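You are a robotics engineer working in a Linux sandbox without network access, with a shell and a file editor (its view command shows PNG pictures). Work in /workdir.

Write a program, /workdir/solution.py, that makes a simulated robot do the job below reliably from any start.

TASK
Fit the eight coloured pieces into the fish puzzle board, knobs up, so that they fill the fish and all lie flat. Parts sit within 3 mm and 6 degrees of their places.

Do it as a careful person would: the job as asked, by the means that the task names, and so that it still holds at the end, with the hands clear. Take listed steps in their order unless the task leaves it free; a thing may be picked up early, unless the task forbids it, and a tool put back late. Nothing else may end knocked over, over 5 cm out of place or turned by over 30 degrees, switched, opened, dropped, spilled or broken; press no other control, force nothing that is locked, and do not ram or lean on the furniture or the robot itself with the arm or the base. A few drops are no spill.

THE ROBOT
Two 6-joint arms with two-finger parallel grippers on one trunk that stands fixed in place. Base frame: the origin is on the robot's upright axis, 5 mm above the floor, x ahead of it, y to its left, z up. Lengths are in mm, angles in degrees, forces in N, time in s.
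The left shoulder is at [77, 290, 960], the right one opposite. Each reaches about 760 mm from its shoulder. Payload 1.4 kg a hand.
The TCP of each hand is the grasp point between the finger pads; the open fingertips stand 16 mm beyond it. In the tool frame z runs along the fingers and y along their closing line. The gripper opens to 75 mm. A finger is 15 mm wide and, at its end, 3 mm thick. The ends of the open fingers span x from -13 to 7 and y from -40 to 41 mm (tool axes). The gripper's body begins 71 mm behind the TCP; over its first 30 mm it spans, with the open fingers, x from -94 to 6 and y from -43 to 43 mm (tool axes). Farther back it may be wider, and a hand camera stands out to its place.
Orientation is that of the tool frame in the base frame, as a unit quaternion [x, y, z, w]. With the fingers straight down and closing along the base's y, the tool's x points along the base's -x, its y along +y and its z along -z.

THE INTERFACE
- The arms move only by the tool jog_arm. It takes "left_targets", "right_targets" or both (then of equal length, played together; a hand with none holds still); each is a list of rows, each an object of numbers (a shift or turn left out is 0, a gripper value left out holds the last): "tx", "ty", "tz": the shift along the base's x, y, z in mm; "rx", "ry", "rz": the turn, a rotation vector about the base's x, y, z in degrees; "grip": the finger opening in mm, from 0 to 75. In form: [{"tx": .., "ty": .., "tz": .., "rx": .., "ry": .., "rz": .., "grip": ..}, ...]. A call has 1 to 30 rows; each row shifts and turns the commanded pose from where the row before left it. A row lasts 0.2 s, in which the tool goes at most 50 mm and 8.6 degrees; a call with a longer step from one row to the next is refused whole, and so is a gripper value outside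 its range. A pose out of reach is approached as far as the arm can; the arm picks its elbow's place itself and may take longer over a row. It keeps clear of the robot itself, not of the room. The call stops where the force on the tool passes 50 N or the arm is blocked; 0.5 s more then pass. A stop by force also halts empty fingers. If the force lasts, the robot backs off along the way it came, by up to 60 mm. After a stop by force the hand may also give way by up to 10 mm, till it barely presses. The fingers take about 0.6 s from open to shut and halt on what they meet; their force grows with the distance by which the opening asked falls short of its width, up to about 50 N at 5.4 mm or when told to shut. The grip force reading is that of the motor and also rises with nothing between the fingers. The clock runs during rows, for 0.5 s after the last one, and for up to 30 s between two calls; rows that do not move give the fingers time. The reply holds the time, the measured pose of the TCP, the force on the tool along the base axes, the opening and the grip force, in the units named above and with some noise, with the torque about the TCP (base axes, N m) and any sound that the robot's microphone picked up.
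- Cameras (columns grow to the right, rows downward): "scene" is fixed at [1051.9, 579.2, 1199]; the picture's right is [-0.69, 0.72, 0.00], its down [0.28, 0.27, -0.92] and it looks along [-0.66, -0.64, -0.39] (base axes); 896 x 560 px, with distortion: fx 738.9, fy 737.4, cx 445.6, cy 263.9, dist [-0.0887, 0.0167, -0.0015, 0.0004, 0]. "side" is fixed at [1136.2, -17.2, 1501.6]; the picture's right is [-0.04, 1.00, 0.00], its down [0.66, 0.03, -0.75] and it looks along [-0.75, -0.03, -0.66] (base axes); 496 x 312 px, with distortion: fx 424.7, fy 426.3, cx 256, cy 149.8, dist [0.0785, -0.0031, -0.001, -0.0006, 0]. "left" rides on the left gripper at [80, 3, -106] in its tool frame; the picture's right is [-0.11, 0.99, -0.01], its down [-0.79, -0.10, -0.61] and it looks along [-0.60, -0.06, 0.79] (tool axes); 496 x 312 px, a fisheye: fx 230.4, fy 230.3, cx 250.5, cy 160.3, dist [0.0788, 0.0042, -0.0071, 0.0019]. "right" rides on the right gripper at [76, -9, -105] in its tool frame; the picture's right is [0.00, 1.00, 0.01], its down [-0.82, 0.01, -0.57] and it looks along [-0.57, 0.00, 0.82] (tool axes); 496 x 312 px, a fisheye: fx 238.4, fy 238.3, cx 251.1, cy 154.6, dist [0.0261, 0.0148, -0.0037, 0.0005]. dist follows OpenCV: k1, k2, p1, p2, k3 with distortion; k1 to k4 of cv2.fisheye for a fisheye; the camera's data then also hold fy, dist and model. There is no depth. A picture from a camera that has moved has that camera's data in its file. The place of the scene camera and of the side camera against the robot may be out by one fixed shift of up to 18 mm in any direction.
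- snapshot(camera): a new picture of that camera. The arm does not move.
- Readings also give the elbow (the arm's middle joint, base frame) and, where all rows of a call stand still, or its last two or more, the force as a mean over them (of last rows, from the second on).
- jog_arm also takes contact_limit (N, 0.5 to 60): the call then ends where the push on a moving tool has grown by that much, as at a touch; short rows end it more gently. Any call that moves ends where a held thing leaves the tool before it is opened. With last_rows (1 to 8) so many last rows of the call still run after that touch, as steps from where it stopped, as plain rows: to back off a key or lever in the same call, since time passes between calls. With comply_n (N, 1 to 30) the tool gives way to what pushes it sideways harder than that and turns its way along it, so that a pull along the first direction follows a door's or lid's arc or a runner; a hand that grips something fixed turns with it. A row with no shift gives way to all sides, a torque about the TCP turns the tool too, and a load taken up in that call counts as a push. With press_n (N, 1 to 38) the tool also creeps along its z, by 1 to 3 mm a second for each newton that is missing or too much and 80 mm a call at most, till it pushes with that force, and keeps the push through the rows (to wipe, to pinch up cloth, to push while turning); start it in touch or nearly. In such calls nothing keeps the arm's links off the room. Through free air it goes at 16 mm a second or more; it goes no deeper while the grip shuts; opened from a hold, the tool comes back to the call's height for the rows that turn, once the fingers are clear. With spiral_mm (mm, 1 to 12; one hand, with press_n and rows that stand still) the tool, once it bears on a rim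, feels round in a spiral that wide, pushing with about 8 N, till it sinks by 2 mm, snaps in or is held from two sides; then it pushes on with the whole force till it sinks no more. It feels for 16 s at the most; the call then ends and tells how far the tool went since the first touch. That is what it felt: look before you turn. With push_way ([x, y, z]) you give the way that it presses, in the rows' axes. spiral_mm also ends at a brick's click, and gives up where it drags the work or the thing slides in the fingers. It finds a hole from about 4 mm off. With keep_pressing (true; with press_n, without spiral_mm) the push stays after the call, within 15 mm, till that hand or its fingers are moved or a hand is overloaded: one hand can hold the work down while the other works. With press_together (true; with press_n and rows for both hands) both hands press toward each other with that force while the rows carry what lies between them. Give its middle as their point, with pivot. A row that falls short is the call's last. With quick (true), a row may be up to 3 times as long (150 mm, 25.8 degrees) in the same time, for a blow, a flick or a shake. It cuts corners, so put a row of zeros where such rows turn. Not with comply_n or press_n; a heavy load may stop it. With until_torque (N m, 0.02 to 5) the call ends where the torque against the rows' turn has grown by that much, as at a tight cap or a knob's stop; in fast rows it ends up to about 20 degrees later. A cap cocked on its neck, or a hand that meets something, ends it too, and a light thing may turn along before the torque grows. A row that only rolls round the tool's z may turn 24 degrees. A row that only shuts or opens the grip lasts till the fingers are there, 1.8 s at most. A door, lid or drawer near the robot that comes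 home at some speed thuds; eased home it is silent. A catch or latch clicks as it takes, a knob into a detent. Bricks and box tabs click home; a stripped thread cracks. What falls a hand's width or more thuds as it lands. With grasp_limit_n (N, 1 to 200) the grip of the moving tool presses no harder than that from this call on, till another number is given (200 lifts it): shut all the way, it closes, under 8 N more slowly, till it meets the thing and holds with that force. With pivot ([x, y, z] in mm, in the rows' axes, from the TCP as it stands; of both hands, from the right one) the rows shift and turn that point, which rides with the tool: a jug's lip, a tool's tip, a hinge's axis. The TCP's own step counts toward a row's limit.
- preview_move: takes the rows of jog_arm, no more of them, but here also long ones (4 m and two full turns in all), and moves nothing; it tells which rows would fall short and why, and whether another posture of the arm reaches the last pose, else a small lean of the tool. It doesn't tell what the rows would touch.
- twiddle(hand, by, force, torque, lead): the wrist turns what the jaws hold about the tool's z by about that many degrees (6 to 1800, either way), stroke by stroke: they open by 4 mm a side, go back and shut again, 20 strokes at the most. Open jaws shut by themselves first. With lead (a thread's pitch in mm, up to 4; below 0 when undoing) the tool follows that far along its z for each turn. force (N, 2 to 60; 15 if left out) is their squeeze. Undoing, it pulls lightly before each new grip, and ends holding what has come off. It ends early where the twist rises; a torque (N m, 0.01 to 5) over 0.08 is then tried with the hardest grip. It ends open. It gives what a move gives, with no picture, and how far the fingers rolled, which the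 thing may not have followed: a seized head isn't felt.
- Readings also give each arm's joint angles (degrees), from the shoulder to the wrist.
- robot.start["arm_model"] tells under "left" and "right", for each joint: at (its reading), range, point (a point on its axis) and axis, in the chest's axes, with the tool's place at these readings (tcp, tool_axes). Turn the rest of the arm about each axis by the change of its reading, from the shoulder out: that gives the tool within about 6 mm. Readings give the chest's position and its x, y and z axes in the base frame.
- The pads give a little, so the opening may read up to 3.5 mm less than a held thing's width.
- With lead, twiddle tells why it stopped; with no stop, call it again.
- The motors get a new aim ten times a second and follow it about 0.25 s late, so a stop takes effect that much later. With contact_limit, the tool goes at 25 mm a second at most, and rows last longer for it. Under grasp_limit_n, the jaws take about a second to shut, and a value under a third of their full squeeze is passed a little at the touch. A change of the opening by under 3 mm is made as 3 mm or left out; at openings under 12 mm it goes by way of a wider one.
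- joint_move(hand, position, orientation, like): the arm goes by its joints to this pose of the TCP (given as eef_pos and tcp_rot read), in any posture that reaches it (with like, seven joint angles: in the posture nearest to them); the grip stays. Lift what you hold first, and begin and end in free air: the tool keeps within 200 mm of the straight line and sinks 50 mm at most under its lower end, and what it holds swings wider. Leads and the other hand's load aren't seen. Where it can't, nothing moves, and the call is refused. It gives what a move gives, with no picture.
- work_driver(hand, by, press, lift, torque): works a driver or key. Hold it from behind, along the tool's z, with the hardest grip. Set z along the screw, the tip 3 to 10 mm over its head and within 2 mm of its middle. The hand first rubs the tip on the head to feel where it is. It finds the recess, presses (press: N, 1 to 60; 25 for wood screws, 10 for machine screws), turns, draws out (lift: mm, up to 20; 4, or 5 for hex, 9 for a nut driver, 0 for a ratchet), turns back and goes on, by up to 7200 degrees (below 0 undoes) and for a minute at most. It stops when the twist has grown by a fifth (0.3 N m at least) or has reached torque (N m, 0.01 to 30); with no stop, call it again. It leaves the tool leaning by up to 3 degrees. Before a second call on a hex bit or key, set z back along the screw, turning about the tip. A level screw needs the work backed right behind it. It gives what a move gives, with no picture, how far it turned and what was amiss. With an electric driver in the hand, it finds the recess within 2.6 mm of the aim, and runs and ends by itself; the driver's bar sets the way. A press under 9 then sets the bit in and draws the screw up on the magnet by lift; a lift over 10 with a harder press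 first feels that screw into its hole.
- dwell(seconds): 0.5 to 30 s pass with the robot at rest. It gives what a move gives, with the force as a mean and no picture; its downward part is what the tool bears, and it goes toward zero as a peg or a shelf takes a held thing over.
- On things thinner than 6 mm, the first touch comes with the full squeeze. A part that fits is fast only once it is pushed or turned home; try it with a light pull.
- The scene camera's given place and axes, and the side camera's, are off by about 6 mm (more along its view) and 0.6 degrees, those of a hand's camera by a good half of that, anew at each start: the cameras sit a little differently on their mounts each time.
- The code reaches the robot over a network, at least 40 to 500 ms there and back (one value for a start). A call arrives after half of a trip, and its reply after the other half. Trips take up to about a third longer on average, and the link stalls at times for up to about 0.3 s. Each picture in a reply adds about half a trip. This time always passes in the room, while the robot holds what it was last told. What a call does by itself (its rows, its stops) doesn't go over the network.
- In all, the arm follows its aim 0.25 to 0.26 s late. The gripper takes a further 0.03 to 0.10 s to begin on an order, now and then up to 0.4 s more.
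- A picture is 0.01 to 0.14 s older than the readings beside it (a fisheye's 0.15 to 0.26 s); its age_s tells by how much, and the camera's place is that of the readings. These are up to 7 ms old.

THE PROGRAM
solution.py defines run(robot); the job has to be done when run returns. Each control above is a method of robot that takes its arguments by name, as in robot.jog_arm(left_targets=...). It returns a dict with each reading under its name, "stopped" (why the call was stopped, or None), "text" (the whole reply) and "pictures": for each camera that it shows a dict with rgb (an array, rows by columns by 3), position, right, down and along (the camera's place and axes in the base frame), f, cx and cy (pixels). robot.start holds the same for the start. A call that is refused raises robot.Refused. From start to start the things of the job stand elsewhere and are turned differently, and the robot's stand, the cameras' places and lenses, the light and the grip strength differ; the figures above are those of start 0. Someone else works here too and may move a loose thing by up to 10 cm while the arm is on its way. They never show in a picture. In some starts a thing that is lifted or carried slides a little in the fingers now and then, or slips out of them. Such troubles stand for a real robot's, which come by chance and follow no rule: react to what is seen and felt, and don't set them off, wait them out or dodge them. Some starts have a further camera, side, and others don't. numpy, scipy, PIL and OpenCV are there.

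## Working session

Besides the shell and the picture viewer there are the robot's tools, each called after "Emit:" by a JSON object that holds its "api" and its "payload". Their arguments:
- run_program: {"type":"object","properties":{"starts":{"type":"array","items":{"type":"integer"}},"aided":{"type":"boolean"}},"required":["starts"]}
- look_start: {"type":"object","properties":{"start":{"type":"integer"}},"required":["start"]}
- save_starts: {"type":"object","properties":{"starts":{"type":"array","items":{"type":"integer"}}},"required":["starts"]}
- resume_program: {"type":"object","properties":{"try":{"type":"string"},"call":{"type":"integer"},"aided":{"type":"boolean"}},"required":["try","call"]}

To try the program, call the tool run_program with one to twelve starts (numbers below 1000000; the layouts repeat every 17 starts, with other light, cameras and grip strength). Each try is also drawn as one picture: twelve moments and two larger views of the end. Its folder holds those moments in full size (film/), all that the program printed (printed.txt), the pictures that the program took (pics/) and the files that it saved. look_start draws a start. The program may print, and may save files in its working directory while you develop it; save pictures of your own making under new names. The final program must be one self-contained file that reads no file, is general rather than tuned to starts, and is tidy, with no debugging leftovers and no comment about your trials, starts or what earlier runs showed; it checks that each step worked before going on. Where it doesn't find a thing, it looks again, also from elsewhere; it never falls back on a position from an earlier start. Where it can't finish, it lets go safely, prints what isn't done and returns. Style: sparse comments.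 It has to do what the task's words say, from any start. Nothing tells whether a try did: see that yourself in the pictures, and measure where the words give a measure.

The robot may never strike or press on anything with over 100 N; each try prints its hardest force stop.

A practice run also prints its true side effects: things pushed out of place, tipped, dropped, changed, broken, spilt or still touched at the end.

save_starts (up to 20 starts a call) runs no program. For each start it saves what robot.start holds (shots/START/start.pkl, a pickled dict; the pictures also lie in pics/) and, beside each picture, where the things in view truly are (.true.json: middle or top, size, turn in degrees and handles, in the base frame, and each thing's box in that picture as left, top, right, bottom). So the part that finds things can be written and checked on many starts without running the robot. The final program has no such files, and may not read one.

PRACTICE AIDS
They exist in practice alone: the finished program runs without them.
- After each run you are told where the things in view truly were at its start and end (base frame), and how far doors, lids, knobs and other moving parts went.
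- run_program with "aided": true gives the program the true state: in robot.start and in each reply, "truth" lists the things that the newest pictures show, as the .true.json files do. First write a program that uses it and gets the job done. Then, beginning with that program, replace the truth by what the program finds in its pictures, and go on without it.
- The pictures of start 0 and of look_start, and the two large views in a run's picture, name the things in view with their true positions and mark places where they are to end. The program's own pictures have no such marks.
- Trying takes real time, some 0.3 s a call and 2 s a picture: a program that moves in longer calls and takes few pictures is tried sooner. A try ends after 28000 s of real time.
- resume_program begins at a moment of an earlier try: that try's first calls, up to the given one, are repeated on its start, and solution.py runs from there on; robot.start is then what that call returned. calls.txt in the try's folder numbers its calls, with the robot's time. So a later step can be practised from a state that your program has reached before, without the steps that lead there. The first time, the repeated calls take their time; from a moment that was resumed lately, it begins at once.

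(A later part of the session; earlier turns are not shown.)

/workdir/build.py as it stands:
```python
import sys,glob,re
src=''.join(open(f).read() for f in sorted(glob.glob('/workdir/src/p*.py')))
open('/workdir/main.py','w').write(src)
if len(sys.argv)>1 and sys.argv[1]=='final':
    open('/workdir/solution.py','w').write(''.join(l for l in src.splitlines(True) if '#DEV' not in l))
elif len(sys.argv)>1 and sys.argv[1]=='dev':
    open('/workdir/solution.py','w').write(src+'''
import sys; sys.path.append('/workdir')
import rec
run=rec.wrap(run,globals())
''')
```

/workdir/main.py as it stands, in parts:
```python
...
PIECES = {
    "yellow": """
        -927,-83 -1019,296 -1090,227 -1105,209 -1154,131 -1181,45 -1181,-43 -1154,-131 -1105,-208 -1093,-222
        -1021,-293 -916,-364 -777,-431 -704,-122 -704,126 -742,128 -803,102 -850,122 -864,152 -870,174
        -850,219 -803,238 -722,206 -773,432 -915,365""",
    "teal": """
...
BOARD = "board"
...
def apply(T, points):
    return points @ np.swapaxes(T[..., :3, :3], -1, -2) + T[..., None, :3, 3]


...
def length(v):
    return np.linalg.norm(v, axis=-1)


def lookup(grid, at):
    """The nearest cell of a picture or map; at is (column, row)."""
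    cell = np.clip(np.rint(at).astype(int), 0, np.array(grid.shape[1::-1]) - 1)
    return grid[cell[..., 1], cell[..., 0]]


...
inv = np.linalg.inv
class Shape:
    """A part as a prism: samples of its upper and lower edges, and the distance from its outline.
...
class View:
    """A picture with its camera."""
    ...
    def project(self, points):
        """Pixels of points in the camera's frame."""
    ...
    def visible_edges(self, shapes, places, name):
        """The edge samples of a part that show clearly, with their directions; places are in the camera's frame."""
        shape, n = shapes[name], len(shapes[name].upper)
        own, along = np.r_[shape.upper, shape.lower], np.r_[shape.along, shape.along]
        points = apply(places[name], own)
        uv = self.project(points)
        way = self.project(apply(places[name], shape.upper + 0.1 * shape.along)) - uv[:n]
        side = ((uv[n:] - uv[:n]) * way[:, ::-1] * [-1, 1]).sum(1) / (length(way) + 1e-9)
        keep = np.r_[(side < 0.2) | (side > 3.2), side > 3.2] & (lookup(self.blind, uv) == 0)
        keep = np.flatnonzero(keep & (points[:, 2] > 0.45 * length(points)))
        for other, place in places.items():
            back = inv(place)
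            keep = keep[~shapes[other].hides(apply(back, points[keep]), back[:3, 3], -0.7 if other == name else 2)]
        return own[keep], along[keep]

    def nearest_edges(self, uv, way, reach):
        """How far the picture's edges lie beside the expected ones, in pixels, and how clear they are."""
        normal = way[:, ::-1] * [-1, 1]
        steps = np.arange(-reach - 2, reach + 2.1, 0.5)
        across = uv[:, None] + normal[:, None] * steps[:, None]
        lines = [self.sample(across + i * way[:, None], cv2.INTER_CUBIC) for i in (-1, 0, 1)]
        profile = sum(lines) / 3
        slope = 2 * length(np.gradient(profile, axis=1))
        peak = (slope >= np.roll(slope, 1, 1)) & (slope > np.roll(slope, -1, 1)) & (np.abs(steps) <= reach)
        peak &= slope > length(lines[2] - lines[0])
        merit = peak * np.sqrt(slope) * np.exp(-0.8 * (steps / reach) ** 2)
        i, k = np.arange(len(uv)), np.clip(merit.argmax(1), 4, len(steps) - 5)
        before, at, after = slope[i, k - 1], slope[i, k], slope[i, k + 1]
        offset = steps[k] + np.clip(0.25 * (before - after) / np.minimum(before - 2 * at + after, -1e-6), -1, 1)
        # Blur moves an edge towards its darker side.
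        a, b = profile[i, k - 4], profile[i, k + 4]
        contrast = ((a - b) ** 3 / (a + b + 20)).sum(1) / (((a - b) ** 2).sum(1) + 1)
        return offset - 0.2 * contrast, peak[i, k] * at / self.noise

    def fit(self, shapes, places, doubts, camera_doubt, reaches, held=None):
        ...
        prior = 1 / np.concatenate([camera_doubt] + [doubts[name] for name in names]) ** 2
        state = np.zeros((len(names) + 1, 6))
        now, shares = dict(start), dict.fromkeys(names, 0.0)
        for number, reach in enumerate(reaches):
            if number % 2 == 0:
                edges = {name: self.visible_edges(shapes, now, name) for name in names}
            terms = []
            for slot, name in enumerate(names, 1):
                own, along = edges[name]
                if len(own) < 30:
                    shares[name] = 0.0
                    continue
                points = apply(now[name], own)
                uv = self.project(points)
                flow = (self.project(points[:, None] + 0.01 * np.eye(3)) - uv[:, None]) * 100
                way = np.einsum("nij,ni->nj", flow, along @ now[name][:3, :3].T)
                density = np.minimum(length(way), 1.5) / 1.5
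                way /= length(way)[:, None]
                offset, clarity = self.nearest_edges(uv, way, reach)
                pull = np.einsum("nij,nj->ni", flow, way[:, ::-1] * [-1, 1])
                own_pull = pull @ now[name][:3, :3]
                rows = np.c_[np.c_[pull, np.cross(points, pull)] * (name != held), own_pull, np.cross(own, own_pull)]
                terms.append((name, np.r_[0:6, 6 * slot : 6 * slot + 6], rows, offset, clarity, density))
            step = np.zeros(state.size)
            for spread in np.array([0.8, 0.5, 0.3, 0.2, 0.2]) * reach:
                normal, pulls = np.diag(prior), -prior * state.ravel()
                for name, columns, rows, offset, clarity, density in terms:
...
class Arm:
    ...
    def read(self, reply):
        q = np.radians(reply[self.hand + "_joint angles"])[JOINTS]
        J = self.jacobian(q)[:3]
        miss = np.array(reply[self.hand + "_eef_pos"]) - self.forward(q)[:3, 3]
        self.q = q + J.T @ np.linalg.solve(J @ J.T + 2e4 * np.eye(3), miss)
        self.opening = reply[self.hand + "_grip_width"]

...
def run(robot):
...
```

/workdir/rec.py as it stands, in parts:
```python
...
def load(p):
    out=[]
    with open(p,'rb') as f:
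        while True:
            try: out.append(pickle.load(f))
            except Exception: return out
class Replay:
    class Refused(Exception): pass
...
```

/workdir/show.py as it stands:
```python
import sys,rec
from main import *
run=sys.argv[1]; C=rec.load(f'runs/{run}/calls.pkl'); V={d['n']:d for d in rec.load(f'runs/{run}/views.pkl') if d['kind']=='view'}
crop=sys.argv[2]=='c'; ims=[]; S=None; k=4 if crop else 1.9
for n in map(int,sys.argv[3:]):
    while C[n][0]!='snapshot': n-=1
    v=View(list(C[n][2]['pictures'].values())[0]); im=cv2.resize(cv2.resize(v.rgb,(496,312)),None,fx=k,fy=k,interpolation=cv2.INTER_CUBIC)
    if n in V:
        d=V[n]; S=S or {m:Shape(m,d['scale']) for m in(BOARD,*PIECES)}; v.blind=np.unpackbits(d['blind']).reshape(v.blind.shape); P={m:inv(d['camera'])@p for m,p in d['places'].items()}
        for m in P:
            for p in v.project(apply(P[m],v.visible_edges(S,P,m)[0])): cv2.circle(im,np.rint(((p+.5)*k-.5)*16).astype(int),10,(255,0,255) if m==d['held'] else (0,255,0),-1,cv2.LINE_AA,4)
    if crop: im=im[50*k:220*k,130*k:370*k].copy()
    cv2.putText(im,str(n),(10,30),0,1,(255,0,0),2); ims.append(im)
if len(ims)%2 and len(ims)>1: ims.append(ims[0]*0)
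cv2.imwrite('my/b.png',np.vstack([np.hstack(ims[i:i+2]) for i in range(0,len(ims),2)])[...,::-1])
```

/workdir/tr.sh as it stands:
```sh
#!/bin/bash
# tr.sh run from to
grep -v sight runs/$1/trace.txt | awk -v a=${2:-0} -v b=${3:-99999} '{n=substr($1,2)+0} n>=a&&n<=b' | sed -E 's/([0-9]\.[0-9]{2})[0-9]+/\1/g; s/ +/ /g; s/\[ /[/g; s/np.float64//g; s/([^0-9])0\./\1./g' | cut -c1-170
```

Emit:
{"api": "run_program", "payload": {"starts": [0,1,3,4], "aided": true}}

```text
start 0: the program ran to its end; ended at 181 s after 105 calls; force stops 0; side effects: none; picture: runs/017_start0/film.png
truly, at the start (base frame, mm): fish puzzle board middle [557.0, -109.0, 756.0], turned -92.0 degrees; yellow puzzle piece middle [578.0, -299.0, 759.0], turned 102.0 degrees; teal puzzle piece middle [366.0, 190.0, 759.0], turned 99.0 degrees; white puzzle piece middle [460.0, -390.0, 759.0], turned -103.0 degrees; orange puzzle piece middle [400.0, -216.0, 759.0], turned 137.0 degrees; blue puzzle piece middle [595.0, -397.0, 759.0], turned 28.0 degrees; red puzzle piece middle [403.0, -3.0, 759.0], turned 174.0 degrees; green puzzle piece middle [441.0, 158.0, 759.0], turned -64.0 degrees; purple puzzle piece middle [518.0, 373.0, 759.0], turned 160.0 degrees; flat table carton first short flap middle [651.0, 200.0, 814.0], turned to -0.0 degrees (shut 0.0, open 110.0); flat table carton back long flap middle [635.0, 274.0, 818.0], turned to -0.0 degrees (shut 0.0, open 110.0); flat table carton front long flap middle [687.0, 267.0, 818.0], turned to -0.0 degrees (shut 0.0, open 110.0)
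truly, at the end (base frame, mm): fish puzzle board middle [557.0, -109.0, 756.0], turned -92.0 degrees; yellow puzzle piece middle [561.0, -19.0, 774.0], turned -92.0 degrees; teal puzzle piece middle [366.0, 190.0, 759.0], turned 99.0 degrees; white puzzle piece middle [460.0, -390.0, 759.0], turned -103.0 degrees; orange puzzle piece middle [400.0, -216.0, 759.0], turned 137.0 degrees; blue puzzle piece middle [595.0, -397.0, 759.0], turned 28.0 degrees; red puzzle piece middle [403.0, -3.0, 759.0], turned 174.0 degrees; green puzzle piece middle [441.0, 158.0, 759.0], turned -64.0 degrees; purple puzzle piece middle [518.0, 373.0, 759.0], turned 160.0 degrees; flat table carton first short flap middle [651.0, 200.0, 814.0], turned to -0.0 degrees (shut 0.0, open 110.0); carving wrapped in paper middle [802.0, -150.0, 760.0], turned 178.0 degrees; flat table carton back long flap middle [635.0, 274.0, 818.0], turned to -0.0 degrees (shut 0.0, open 110.0); flat table carton middle [661.0, 270.0, 778.0], turned 82.0 degrees; flat table carton front long flap middle [687.0, 267.0, 818.0], turned to -0.0 degrees (shut 0.0, open 110.0); white wrapping sheet middle [860.0, 99.0, 747.0], its own corners [[945.0, -136.0, 747.0], [1038.0, 273.0, 746.0], [775.0, 334.0, 747.0], [681.0, -76.0, 745.0]], 100% lying open; white wrapping sheet middle [869.0, 90.0, 746.0], its own corners [[964.0, -141.0, 746.0], [1040.0, 272.0, 746.0], [774.0, 321.0, 746.0], [698.0, -92.0, 745.0]], 100% lying open
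truly, parts that move: flat table carton first short flap turns from 0 (shut) to 110 (open) degrees: -0 at the start, -0 to -0 on the way, -0 at the end; flat table carton back long flap turns from 0 (shut) to 110 (open) degrees: -0 at the start, -0 to -0 on the way, -0 at the end; flat table carton front long flap turns from 0 (shut) to 110 (open) degrees: -0 at the start, -0 to -0 on the way, -0 at the end; flat table carton second short flap turns from 0 (shut) to 110 (open) degrees: -0 at the start, -0 to -0 on the way, -0 at the end; tall table carton first short flap turns from 0 (shut) to 110 (open) degrees: -0 at the start, -0 to -0 on the way, -0 at the end; tall table carton back long flap turns from 0 (shut) to 110 (open) degrees: -0 at the start, -0 to -0 on the way, -0 at the end; tall table carton front long flap turns from 0 (shut) to 110 (open) degrees: -0 at the start, -0 to -0 on the way, -0 at the end
rec.py", line 20, in go
    try: run(R)
         ~~~^^^
  File "solution.py", line 1265, in run
    job.work()
    ~~~~~~~~^^
  File "solution.py", line 1252, in work
    self.fit_piece(name)
    ~~~~~~~~~~~~~~^^^^^^
  File "solution.py", line 1224, in fit_piece
    return self.insert()
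           ~~~~~~~~~~~^^
  File "solution.py", line 1211, in insert
    share, place = self.check_seat(arm.look(), name)
                   ~~~~~~~~~~~~~~~^^^^^^^^^^^^^^^^^^
  File "solution.py", line 955, in check_seat
    table, best = self.table, (0.0, table.home(name))
                                    ^^^^^
UnboundLocalError: cannot access local variable 'table' where it is not associated with a value

calls 105 clock 180.4 real 171 cpu 25

start 1: the program ran to its end; ended at 177 s after 98 calls; force stops 0; side effects: none; picture: runs/017_start1/film.png
truly, at the start (base frame, mm): fish puzzle board middle [497.0, -185.0, 766.0], turned -75.0 degrees; yellow puzzle piece middle [339.0, -226.0, 770.0], turned -47.0 degrees; teal puzzle piece middle [459.0, 176.0, 770.0], turned 24.0 degrees; white puzzle piece middle [484.0, -475.0, 770.0], turned 1.0 degrees; orange puzzle piece middle [453.0, 41.0, 770.0], turned -168.0 degrees; blue puzzle piece middle [590.0, -488.0, 770.0], turned 99.0 degrees; red puzzle piece middle [407.0, -400.0, 770.0], turned 93.0 degrees; green puzzle piece middle [604.0, 24.0, 770.0], turned -171.0 degrees; purple puzzle piece middle [521.0, 275.0, 770.0], turned 17.0 degrees; flat table carton first short flap middle [639.0, 128.0, 820.0], turned to -0.0 degrees (shut 0.0, open 110.0); flat table carton back long flap middle [628.0, 199.0, 825.0], turned to -0.0 degrees (shut 0.0, open 110.0); flat table carton front long flap middle [676.0, 189.0, 825.0], turned to -0.0 degrees (shut 0.0, open 110.0); flat table carton middle [652.0, 194.0, 787.0], turned 79.0 degrees; flat table carton second short flap middle [665.0, 260.0, 820.0], turned to -0.0 degrees (shut 0.0, open 110.0)
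truly, at the end (base frame, mm): fish puzzle board middle [497.0, -185.0, 766.0], turned -75.0 degrees; yellow puzzle piece middle [473.0, -95.0, 786.0], turned -76.0 degrees; teal puzzle piece middle [459.0, 176.0, 770.0], turned 24.0 degrees; white puzzle piece middle [484.0, -475.0, 770.0], turned 1.0 degrees; orange puzzle piece middle [453.0, 41.0, 770.0], turned -168.0 degrees; blue puzzle piece middle [590.0, -488.0, 770.0], turned 99.0 degrees; red puzzle piece middle [407.0, -400.0, 770.0], turned 93.0 degrees; green puzzle piece middle [604.0, 24.0, 770.0], turned -171.0 degrees; purple puzzle piece middle [521.0, 275.0, 770.0], turned 17.0 degrees; flat table carton first short flap middle [639.0, 128.0, 820.0], turned to -0.0 degrees (shut 0.0, open 110.0); flat table carton back long flap middle [628.0, 199.0, 825.0], turned to -0.0 degrees (shut 0.0, open 110.0); carving wrapped in paper middle [773.0, -233.0, 771.0], turned 175.0 degrees; flat table carton middle [652.0, 194.0, 787.0], turned 79.0 degrees; flat table carton front long flap middle [676.0, 189.0, 825.0], turned to -0.0 degrees (shut 0.0, open 110.0); dark red pen middle [708.0, 195.0, 761.0], turned 80.0 degrees; white wrapping sheet middle [842.0, 13.0, 757.0], its own corners [[916.0, -225.0, 756.0], [1029.0, 179.0, 756.0], [768.0, 252.0, 757.0], [656.0, -153.0, 755.0]], 100% lying open
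truly, parts that move: flat table carton first short flap turns from 0 (shut) to 110 (open) degrees: -0 at the start, -0 to -0 on the way, -0 at the end; flat table carton back long flap turns from 0 (shut) to 110 (open) degrees: -0 at the start, -0 to -0 on the way, -0 at the end; flat table carton front long flap turns from 0 (shut) to 110 (open) degrees: -0 at the start, -0 to -0 on the way, -0 at the end; flat table carton second short flap turns from 0 (shut) to 110 (open) degrees: -0 at the start, -0 to -0 on the way, -0 at the end; tall table carton first short flap turns from 0 (shut) to 110 (open) degrees: -0 at the start, -0 to -0 on the way, -0 at the end; tall table carton back long flap turns from 0 (shut) to 110 (open) degrees: -0 at the start, -0 to -0 on the way, -0 at the end; tall table carton front long flap turns from 0 (shut) to 110 (open) degrees: -0 at the start, -0 to -0 on the way, -0 at the end
rec.py", line 20, in go
    try: run(R)
         ~~~^^^
  File "solution.py", line 1265, in run
    job.work()
    ~~~~~~~~^^
  File "solution.py", line 1252, in work
    self.fit_piece(name)
    ~~~~~~~~~~~~~~^^^^^^
  File "solution.py", line 1224, in fit_piece
    return self.insert()
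           ~~~~~~~~~~~^^
  File "solution.py", line 1211, in insert
    share, place = self.check_seat(arm.look(), name)
                   ~~~~~~~~~~~~~~~^^^^^^^^^^^^^^^^^^
  File "solution.py", line 955, in check_seat
    table, best = self.table, (0.0, table.home(name))
                                    ^^^^^
UnboundLocalError: cannot access local variable 'table' where it is not associated with a value

calls 98 clock 176.4 real 172 cpu 25

start 3: the program ran to its end; ended at 183 s after 98 calls; force stops 0; side effects: none; picture: runs/017_start3/film.png
truly, at the start (base frame, mm): fish puzzle board middle [526.0, -156.0, 754.0], turned -95.0 degrees; yellow puzzle piece middle [568.0, 72.0, 757.0], turned -159.0 degrees; teal puzzle piece middle [371.0, -87.0, 757.0], turned 58.0 degrees; white puzzle piece middle [572.0, -445.0, 757.0], turned 123.0 degrees; orange puzzle piece middle [448.0, 226.0, 757.0], turned -74.0 degrees; blue puzzle piece middle [416.0, -462.0, 757.0], turned -110.0 degrees; red puzzle piece middle [416.0, -359.0, 757.0], turned 76.0 degrees; green puzzle piece middle [606.0, -345.0, 757.0], turned 13.0 degrees; purple puzzle piece middle [468.0, 82.0, 757.0], turned 118.0 degrees; flat table carton first short flap middle [658.0, 150.0, 808.0], turned to -0.0 degrees (shut 0.0, open 110.0); flat table carton back long flap middle [644.0, 221.0, 813.0], turned to -0.0 degrees (shut 0.0, open 110.0)
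truly, at the end (base frame, mm): fish puzzle board middle [526.0, -156.0, 754.0], turned -95.0 degrees; yellow puzzle piece middle [535.0, -61.0, 774.0], turned -94.0 degrees; teal puzzle piece middle [371.0, -87.0, 757.0], turned 58.0 degrees; white puzzle piece middle [572.0, -445.0, 757.0], turned 123.0 degrees; orange puzzle piece middle [448.0, 226.0, 757.0], turned -74.0 degrees; blue puzzle piece middle [416.0, -462.0, 757.0], turned -110.0 degrees; red puzzle piece middle [416.0, -359.0, 757.0], turned 76.0 degrees; green puzzle piece middle [606.0, -345.0, 757.0], turned 13.0 degrees; purple puzzle piece middle [468.0, 82.0, 757.0], turned 118.0 degrees; flat table carton first short flap middle [658.0, 150.0, 808.0], turned to -0.0 degrees (shut 0.0, open 110.0); flat table carton back long flap middle [644.0, 221.0, 813.0], turned to -0.0 degrees (shut 0.0, open 110.0); flat table carton middle [669.0, 217.0, 774.0], turned 81.0 degrees; flat table carton front long flap middle [694.0, 213.0, 813.0], turned to -0.0 degrees (shut 0.0, open 110.0); carving wrapped in paper middle [803.0, -206.0, 759.0], turned 177.0 degrees; dark red pen middle [738.0, 218.0, 749.0], turned 81.0 degrees; white wrapping sheet middle [864.0, 42.0, 744.0], its own corners [[945.0, -194.0, 744.0], [1046.0, 214.0, 744.0], [784.0, 278.0, 744.0], [683.0, -130.0, 743.0]], 100% lying open
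truly, parts that move: flat table carton first short flap turns from 0 (shut) to 110 (open) degrees: -0 at the start, -0 to -0 on the way, -0 at the end; flat table carton back long flap turns from 0 (shut) to 110 (open) degrees: -0 at the start, -0 to -0 on the way, -0 at the end; flat table carton front long flap turns from 0 (shut) to 110 (open) degrees: -0 at the start, -0 to -0 on the way, -0 at the end; tall table carton first short flap turns from 0 (shut) to 110 (open) degrees: -0 at the start, -0 to -0 on the way, -0 at the end; tall table carton back long flap turns from 0 (shut) to 110 (open) degrees: -0 at the start, -0 to -0 on the way, -0 at the end; tall table carton front long flap turns from 0 (shut) to 110 (open) degrees: -0 at the start, -0 to -0 on the way, -0 at the end; flat table carton second short flap turns from 0 (shut) to 110 (open) degrees: -0 at the start, -0 to -0 on the way, -0 at the end
rec.py", line 20, in go
    try: run(R)
         ~~~^^^
  File "solution.py", line 1265, in run
    job.work()
    ~~~~~~~~^^
  File "solution.py", line 1252, in work
    self.fit_piece(name)
    ~~~~~~~~~~~~~~^^^^^^
  File "solution.py", line 1224, in fit_piece
    return self.insert()
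           ~~~~~~~~~~~^^
  File "solution.py", line 1211, in insert
    share, place = self.check_seat(arm.look(), name)
                   ~~~~~~~~~~~~~~~^^^^^^^^^^^^^^^^^^
  File "solution.py", line 955, in check_seat
    table, best = self.table, (0.0, table.home(name))
                                    ^^^^^
UnboundLocalError: cannot access local variable 'table' where it is not associated with a value

calls 98 clock 182.3 real 184 cpu 29

start 4: the program ran to its end; ended at 199 s after 122 calls; force stops 0; side effects: none; picture: runs/017_start4/film.png
truly, at the start (base frame, mm): fish puzzle board middle [365.0, -179.0, 758.0], turned -7.0 degrees; yellow puzzle piece middle [224.0, -419.0, 762.0], turned -85.0 degrees; teal puzzle piece middle [408.0, 164.0, 762.0], turned 6.0 degrees; white puzzle piece middle [442.0, -421.0, 762.0], turned 69.0 degrees; orange puzzle piece middle [396.0, 311.0, 762.0], turned -72.0 degrees; blue puzzle piece middle [317.0, 49.0, 762.0], turned -79.0 degrees; red puzzle piece middle [250.0, -345.0, 762.0], turned 89.0 degrees; green puzzle piece middle [508.0, 26.0, 762.0], turned 101.0 degrees; purple puzzle piece middle [327.0, -449.0, 762.0], turned -126.0 degrees; tall table carton first short flap middle [618.0, 444.0, 881.0], turned to -0.0 degrees (shut 0.0, open 110.0); flat table carton back long flap middle [541.0, 205.0, 815.0], turned to -0.0 degrees (shut 0.0, open 110.0); flat table carton second short flap middle [584.0, 260.0, 810.0], turned to -0.0 degrees (shut 0.0, open 110.0); tall table carton back long flap middle [646.0, 487.0, 886.0], turned to -0.0 degrees (shut 0.0, open 110.0); tall table carton front long flap middle [667.0, 430.0, 886.0], turned to -0.0 degrees (shut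 0.0, open 110.0); flat table carton front long flap middle [587.0, 190.0, 815.0], turned to -0.0 degrees (shut 0.0, open 110.0); flat table carton middle [564.0, 197.0, 778.0], turned 72.0 degrees
truly, at the end (base frame, mm): fish puzzle board middle [365.0, -179.0, 758.0], turned -7.0 degrees; yellow puzzle piece middle [266.0, -167.0, 779.0], turned -7.0 degrees; teal puzzle piece middle [408.0, 164.0, 762.0], turned 6.0 degrees; white puzzle piece middle [442.0, -421.0, 762.0], turned 69.0 degrees; orange puzzle piece middle [396.0, 311.0, 762.0], turned -72.0 degrees; blue puzzle piece middle [317.0, 49.0, 762.0], turned -79.0 degrees; red puzzle piece middle [250.0, -345.0, 762.0], turned 89.0 degrees; green puzzle piece middle [508.0, 26.0, 762.0], turned 101.0 degrees; purple puzzle piece middle [327.0, -449.0, 762.0], turned -126.0 degrees; tall table carton first short flap middle [618.0, 444.0, 881.0], turned to -0.0 degrees (shut 0.0, open 110.0); carving wrapped in paper middle [634.0, -240.0, 763.0], turned 168.0 degrees; flat table carton back long flap middle [541.0, 205.0, 815.0], turned to -0.0 degrees (shut 0.0, open 110.0); flat table carton second short flap middle [584.0, 260.0, 810.0], turned to -0.0 degrees (shut 0.0, open 110.0); tall table carton back long flap middle [646.0, 487.0, 886.0], turned to -0.0 degrees (shut 0.0, open 110.0); pale pink wrapping sheet middle [630.0, -357.0, 752.0], its own corners [[744.0, -438.0, 748.0], [749.0, -281.0, 759.0], [518.0, -277.0, 755.0], [512.0, -431.0, 753.0]], 100% lying open; flat table carton first short flap middle [544.0, 135.0, 810.0], turned to -0.0 degrees (shut 0.0, open 110.0)
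truly, parts that move: tall table carton first short flap turns from 0 (shut) to 110 (open) degrees: -0 at the start, -0 to -0 on the way, -0 at the end; flat table carton back long flap turns from 0 (shut) to 110 (open) degrees: -0 at the start, -0 to -0 on the way, -0 at the end; flat table carton second short flap turns from 0 (shut) to 110 (open) degrees: -0 at the start, -0 to -0 on the way, -0 at the end; tall table carton back long flap turns from 0 (shut) to 110 (open) degrees: -0 at the start, -0 to -0 on the way, -0 at the end; tall table carton front long flap turns from 0 (shut) to 110 (open) degrees: -0 at the start, -0 to -0 on the way, -0 at the end; flat table carton front long flap turns from 0 (shut) to 110 (open) degrees: -0 at the start, -0 to -0 on the way, -0 at the end; flat table carton first short flap turns from 0 (shut) to 110 (open) degrees: -0 at the start, -0 to -0 on the way, -0 at the end
rec.py", line 20, in go
    try: run(R)
         ~~~^^^
  File "solution.py", line 1265, in run
    job.work()
    ~~~~~~~~^^
  File "solution.py", line 1252, in work
    self.fit_piece(name)
    ~~~~~~~~~~~~~~^^^^^^
  File "solution.py", line 1224, in fit_piece
    return self.insert()
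           ~~~~~~~~~~~^^
  File "solution.py", line 1211, in insert
    share, place = self.check_seat(arm.look(), name)
                   ~~~~~~~~~~~~~~~^^^^^^^^^^^^^^^^^^
  File "solution.py", line 955, in check_seat
    table, best = self.table, (0.0, table.home(name))
                                    ^^^^^
UnboundLocalError: cannot access local variable 'table' where it is not associated with a value

calls 122 clock 198.9 real 201 cpu 27
```

```bash
cd /workdir && sed -i 's/table, best = self.table, (0.0, table.home(name))/table, best = self.table, (0.0, self.table.home(name))/' src/p4.py && python build.py dev && cat > smoke.py <<'EOF'
# replays a run, then goes on with a dummy robot to shake out exceptions
import sys,rec,main,random,time
from main import *
class R(rec.Replay):
    live=True
    def __getattr__(s,name):
        def call(**kw):
            s.n+=1
            if s.live and s.n<len(s.C) and s.C[s.n][0]==name and list(kw)==list(s.C[s.n][1]): return s.C[s.n][2]
            if s.live: s.live=False; s.end=min(s.n,len(s.C)); print('dummy from',s.n)
            if s.n>s.end+int(sys.argv[2]): raise s.Refused('end')
            c=[c for c in s.C[1:s.end] if (c[0]=='snapshot')==(name=='snapshot') and (name!='snapshot' or c[1]==kw)]
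            return c[-1][2]
        return call
r=R(sys.argv[1]); main.trace=lambda *a: (not r.live or len(sys.argv)>3) and a[0] not in('sight','seat','ins','pick','held') and print(r.n,*a); main.keep=lambda **k:None
main.run(r)
EOF
timeout 500 python smoke.py 017_start1 40 2>&1 | tail -20 | cut -c1-200; for s in 0 4; do ./tr.sh 017_start$s 1 200| cut -c1-130; done
```

```text
dummy from 99
101 lost teal {'teal': np.float64(0.3819737307891736)}
Trying again: lost sight of the teal piece.
101 TROUBLE lost sight of the teal piece
109 found teal 0.55 None
Giving up: end.
Not in the board: teal, white, orange, blue, red, green, purple.
[53] calibrated 739.64 .95 [555.41 -128.81 739.64] [1.35 2.19 1.87 2.65 2.48 2.29 2.15 2.29 1.12 3.59 1.44 2.38 1.56 .95 2.07 2.66
[53] found yellow .88 (array([576.51, -318.54, 739.64]), (1.20e-06))
[53] found teal .90 (array([375.5 , 170.99, 739.64]), (.0))
[53] found white .58 (array([436.75, -399.05, 739.64]), (1.20e-06))
[53] found orange .82 (array([390.83, -216.21, 739.64]), (1.90e-06))
[53] found blue .92 (array([573.67, -412.36, 739.64]), (.0))
[53] found red .94 (array([405.22, -29.93, 739.64]), (.0))
[53] found green .97 (array([462.18, 128.03, 739.64]), (.0))
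[53] found purple .85 (array([517.5 , 369.34, 739.64]), (8.53e-07))
[53] PLAN yellow 8.10 right lean 20.99 [504. -328.]
[58] pick [-.74 -.01 -5.26 .38 .13 .34] .94 1.43
[60] pick [-2.83 .41 -5.24 .71 .52 .07] .92 1.82
[62] pick [3.14 .02 .24 .76 -.44 .03] .87 -.17
[64] pick [1.78 -. -.28 .98 -.25 .14] .87 .07
[66] pick [.14 .06 -.24 1.15 .02 .08] .9 -.36
[68] held yellow .91 [-.18 -.02 .39 -.5 -.05 -.68] 11.2
[71] held yellow .91 [-.21 -.4 -.6 .47 .66 -.02] 11.2
[76] PLAN yellow 5.21 right lean 25.99 None
[81] pick [-.51 .21 -5.6 -.34 .12 .25] .89 1.51
[83] pick [-.35 .13 1.18 -.32 -. .13] .87 -.12
[85] held yellow .92 [-1.09 .05 -.03 .18 .41 -1.03] 11.2
[88] held yellow .86 [.17 -.35 .28 -.17 .16 .07] 11.2
[88] posture [30.51 61.09 56.48 33.85 91.48 5.1 ]
[90] held yellow .9 [-.16 .09 .04 .08 .51 .24] 11.2
[90] ins [-2.37 .74 -15.43 -.39 .28 -.24] gap -1.48 clear 10.0 sh .98 .90 0
[92] ins [.42 .62 -6.17 -.47 -.54 .13] gap .33 clear .4 sh .96 .89 0
[94] ins [-1.13 -.66 -7.75 -.63 -.24 .1 ] gap -.48 clear 2.1 sh .97 .90 1
[96] ins [1.24 .6 -4.15 -.43 -.62 .13] gap -.31 clear -1.7 sh .97 .91 .0
[98] ins [-.22 .43 -3.63 -.34 -.26 -.21] gap .52 clear -1.9 sh .96 .93 .5
[100] in [-.27 -.36 -2.56 -.59 -.17 -.04]
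[55] calibrated 740.10 1.05 [370.99 -182.62 740.11] [4.44 7.78 3.68 4.26 2.17 1.72 26.45 2.24 2.18 4.36 1.38 2.38 2.6 1.74 1.83 4.
[55] found yellow .97 (array([220.33, -425.95, 740.11]), (.0))
[55] found teal .89 (array([413.01, 161.8 , 740.11]), (.0))
[55] found white .81 (array([453. , -439.23, 740.11]), (.0))
[55] found orange .82 (array([398.12, 298.64, 740.11]), (.0))
[55] found blue .91 (array([336.06, 45.68, 740.11]), (.0))
[55] found red .94 (array([247.69, -347.83, 740.11]), (.0))
[55] found green .95 (array([504.06, 34.01, 740.11]), (.0))
[55] found purple .88 (array([314.1 , -465.7 , 740.11]), (.0))
[55] PLAN yellow 1.22 right lean -10.00 None
[61] pick [.79 -2.63 .87 -.42 -.34 -.31] .85 -3.44
[63] pick [-.14 -.09 2.04 .26 -.28 .28] .9 -3.32
[65] pick [-1.21 1.32 -1.91 .68 .45 .23] .87 -3.30
[67] pick [1.06 -.77 1.24 -.18 .03 -.22] .84 -3.71
[69] held yellow .99 [1.33 .1 -1.57 -.75 -3.75 -.21] 12.5
[72] held yellow .9 [-1.3 -1.46 1.97 1.72 .26 .51] 12.5
[72] posture [23.8 31.95 114.69 48.12 84.62 19.57]
[74] held yellow .99 [.3 .85 -.41 -.94 3.51 -.29] 12.5
[74] ins [1.06 -.22 -9.37 .86 -3.77 -.03] gap -.05 clear 1.5 sh .96 .99 0
[76] ins [.38 .28 -7.88 1.02 -3.46 -.13] gap .25 clear -.1 sh .94 .97 .0
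[78] ins [.04 -.15 -7.73 .99 -3.34 .32] gap .58 clear -.1 sh .94 .97 .5
[80] ins [.98 .47 -2.92 1.2 -3.75 . ] gap -.18 clear -5.3 sh .94 .99 .0
[82] ins [-.22 -.37 -2.38 1.12 -3.42 -.06] gap .45 clear -5.6 sh .94 .99 .5
[84] ins [-.26 -.35 -2.38 1.12 -3.39 -.11] gap .45 clear -5.6 sh .95 .99 1.5
[86] ins [-.22 -.3 -2.3 1.02 -3.47 -.15] gap .47 clear -5.6 sh .95 .99 .0
[88] ins [-.24 -.27 -2.32 .93 -3.42 -.18] gap .49 clear -5.5 sh .96 .99 1.0
[90] ins [-.04 -.45 -2.42 1.06 -3.47 .04] gap .39 clear -5.6 sh .94 .99 2.0
[92] ins [.04 -.3 -2.44 1.06 -3.6 -.05] gap .50 clear -5.6 sh .92 .97 3.0
[94] ins [.24 -.38 -2.51 1.1 -3.66 .06] gap .44 clear -5.6 sh .95 .97 4.0
[97] held yellow .99 [-.34 -.8 .78 1.21 -2.02 .5 ] 12.5
[97] ins [2.67 3.52 -11.78 -.88 1.17 -.51] gap -3.29 clear 5.4 sh .96 .96 0
[99] ins [-3.02 -.54 -6.32 -1.51 2.21 .16] gap 1.08 clear -.5 sh .94 .95 0
[101] ins [.11 .32 -7.22 -1.79 1.63 -.32] gap .43 clear .5 sh .92 .95 .5
[103] ins [1.4 1.17 -3.71 -1.28 1.16 .05] gap -.95 clear -2.7 sh .94 .96 .0
[105] ins [.45 .59 -3.42 -1.33 1.28 .11] gap -.11 clear -3.1 sh .93 .96 .5
[107] ins [.17 .7 -3.28 -1.42 1.31 -.24] gap .09 clear -3.3 sh .93 .96 1.0
[109] ins [.23 .53 -3.3 -1.39 1.29 .1 ] gap -.02 clear -3.2 sh .94 .93 1.5
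[111] in [1.95 1.15 -1.34 -1.1 .87 .07]
[113] in [1.86 1.1 -1.38 -1.07 .8 -.07]
[115] in [1.84 1.12 -1.38 -1.05 .77 -.15]
```

```bash
cd /workdir && python show.py 017_start4 c 72 74 84 111
```

```text
(no output)
```

View /workdir/my/b.png

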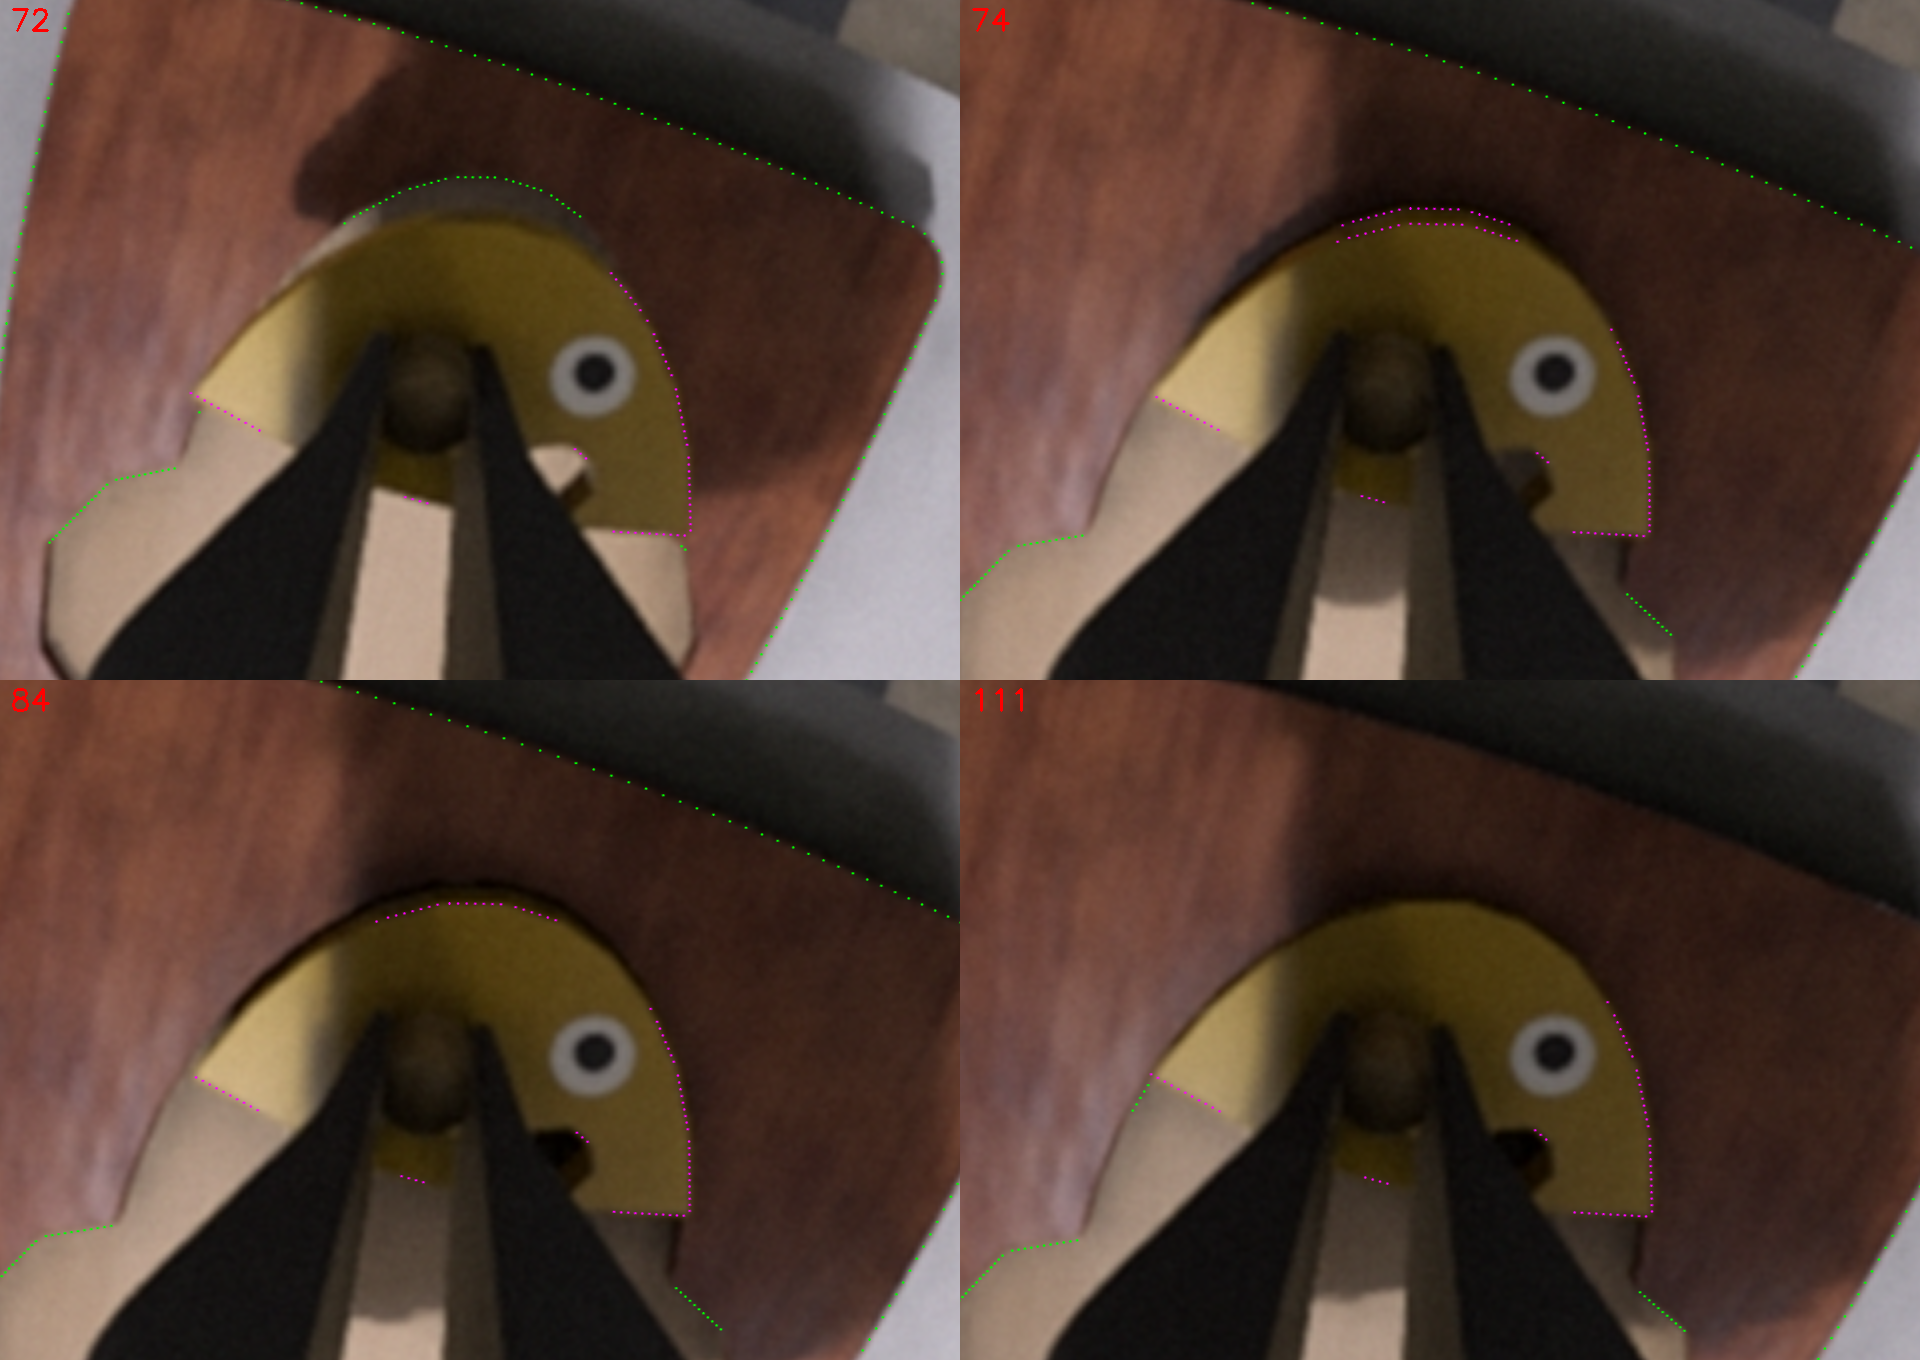

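```bash
cd /workdir && python - <<'EOF'
p=open('/workdir/src/p1.py').read()
def rep(a,b):
    global p
    assert p.count(a)==1,(p.count(a),a); p=p.replace(a,b)
rep('''"""The edge samples of a part that show clearly, with their directions; places are in the camera's frame."""''',
    '''"""A part's edge samples that show, their directions, and the width in pixels of the flank below each."""''')
rep('''        keep = np.r_[(side < 0.2) | (side > 3.2), side > 3.2] & (lookup(self.blind, uv) == 0)
''','''        keep = np.r_[np.ones(n, bool), side > 3.2] & (lookup(self.blind, uv) == 0)
''')
rep('return own[keep], along[keep]','return own[keep], along[keep], np.r_[side, np.zeros(n)][keep]')
rep('def nearest_edges(self, uv, way, reach):','def nearest_edges(self, uv, way, reach, darkening):')
rep('''        slope = 2 * length(np.gradient(profile, axis=1))
''','''        change = 2 * np.gradient(profile, axis=1)
        slope = length(change)
''')
rep('''        peak &= slope > length(lines[2] - lines[0])
''','''        peak &= (slope > length(lines[2] - lines[0])) & ~(darkening[:, None] & (change.sum(2) > 0))
''')
rep('own, along = edges[name]','own, along, flank = edges[name]')
rep('''                density = np.minimum(length(way), 1.5) / 1.5
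''','''                density = np.minimum(length(way), 1.5) / 1.5 * np.where((flank > 0.3) & (flank < 3.2), 0.3, 1)
''')
rep('self.nearest_edges(uv, way, reach)','self.nearest_edges(uv, way, reach, flank > 0.8)')
open('/workdir/src/p1.py','w').write(p)
EOF
python build.py dev; cat > t10.py <<'EOF'
import rec,sys
from main import *
R={}
for run in sys.argv[1:]:
    C=rec.load(f'runs/{run}/calls.pkl'); S=None
    for d in [d for d in rec.load(f'runs/{run}/views.pkl') if d['kind']=='view' and min(d['shares'].values())>.8]:
        v=View(list(C[d['n']][2]['pictures'].values())[0]); S=S or {m:Shape(m,d['scale']) for m in(BOARD,*PIECES)}; v.blind=np.unpackbits(d['blind']).reshape(v.blind.shape); P={m:inv(d['camera'])@p for m,p in d['places'].items()}
        for m in P:
            own,along,fl=v.visible_edges(S,P,m); uv=v.project(apply(P[m],own)); way=v.project(apply(P[m],own+.1*along))-uv; way/=length(way)[:,None]
            R.setdefault('board' if m==BOARD else 'held' if m==d['held'] else 'piece',[]).append(np.c_[fl,np.array(v.nearest_edges(uv,way,2,fl>99)).T,np.array(v.nearest_edges(uv,way,2,fl>0)).T])
for k,r in R.items():
    r=np.concatenate(r); print(k)
    for a,b in zip([-99,0.001,.4,.8,1.3,2,2.6,3.2,5],[-.001,.4,.8,1.3,2,2.6,3.2,5,99]):
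        x=r[(r[:,0]>a)&(r[:,0]<=b)]; o=[]
        for c in (1,3):
            g=x[x[:,c+1]>1,c]; o.append('hit %.2f med %.2f mad %.2f'%(((abs(x[:,c])<.8)&(x[:,c+1]>1)).mean(),np.median(g),np.median(abs(g-np.median(g)))))
        print('  %.1f %5d'%(b,len(x)),' | '.join(o))
EOF
python t10.py 017_start0 017_start1 017_start3 013_start0 013_start4
```

```text
piece
  -0.0 10354 hit 0.97 med 0.03 mad 0.11 | hit 0.97 med 0.03 mad 0.11
  0.4    91 hit 0.91 med 0.00 mad 0.14 | hit 0.73 med -0.01 mad 0.12
  0.8   409 hit 0.96 med 0.14 mad 0.19 | hit 0.89 med 0.13 mad 0.17
  1.3   658 hit 0.92 med 0.23 mad 0.15 | hit 0.83 med 0.25 mad 0.14
  2.0   611 hit 0.83 med 0.21 mad 0.29 | hit 0.59 med 0.24 mad 0.26
  2.6   452 hit 0.88 med 0.07 mad 0.26 | hit 0.75 med -0.02 mad 0.18
  3.2   389 hit 0.80 med 0.02 mad 0.28 | hit 0.69 med -0.06 mad 0.21
  5.0  1630 hit 0.93 med 0.02 mad 0.09 | hit 0.90 med 0.01 mad 0.09
  99.0  5687 hit 0.93 med 0.07 mad 0.19 | hit 0.86 med 0.05 mad 0.18
board
  -0.0 26537 hit 0.93 med -0.02 mad 0.12 | hit 0.93 med -0.02 mad 0.12
  0.4   432 hit 0.74 med 0.29 mad 0.35 | hit 0.45 med -0.52 mad 0.63
  0.8   884 hit 0.66 med 0.44 mad 0.38 | hit 0.39 med -0.15 mad 0.62
  1.3   859 hit 0.54 med 0.56 mad 0.59 | hit 0.44 med 0.05 mad 0.58
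  2.0   532 hit 0.73 med -0.01 mad 0.36 | hit 0.77 med -0.13 mad 0.34
  2.6   898 hit 0.91 med -0.20 mad 0.14 | hit 0.90 med -0.21 mad 0.14
  3.2   952 hit 0.86 med -0.21 mad 0.17 | hit 0.83 med -0.22 mad 0.16
  5.0  7207 hit 0.97 med -0.04 mad 0.14 | hit 0.95 med -0.04 mad 0.14
  99.0  8630 hit 0.98 med -0.07 mad 0.10 | hit 0.97 med -0.07 mad 0.10
held
  -0.0  7701 hit 0.93 med -0.02 mad 0.12 | hit 0.93 med -0.02 mad 0.12
  0.4     6 hit 1.00 med -0.05 mad 0.03 | hit 1.00 med -0.05 mad 0.03
  0.8   142 hit 0.87 med 0.21 mad 0.33 | hit 0.78 med 0.21 mad 0.33
  1.3   241 hit 0.94 med 0.06 mad 0.23 | hit 0.94 med 0.06 mad 0.23
  2.0    99 hit 1.00 med 0.29 mad 0.12 | hit 0.99 med 0.29 mad 0.12
  2.6   185 hit 0.92 med 0.06 mad 0.17 | hit 0.92 med 0.06 mad 0.17
  3.2   351 hit 0.74 med 0.15 mad 0.14 | hit 0.72 med 0.14 mad 0.13
  5.0   563 hit 0.84 med 0.01 mad 0.10 | hit 0.83 med 0.01 mad 0.10
  99.0  5196 hit 0.86 med 0.00 mad 0.14 | hit 0.84 med 0.01 mad 0.14
```

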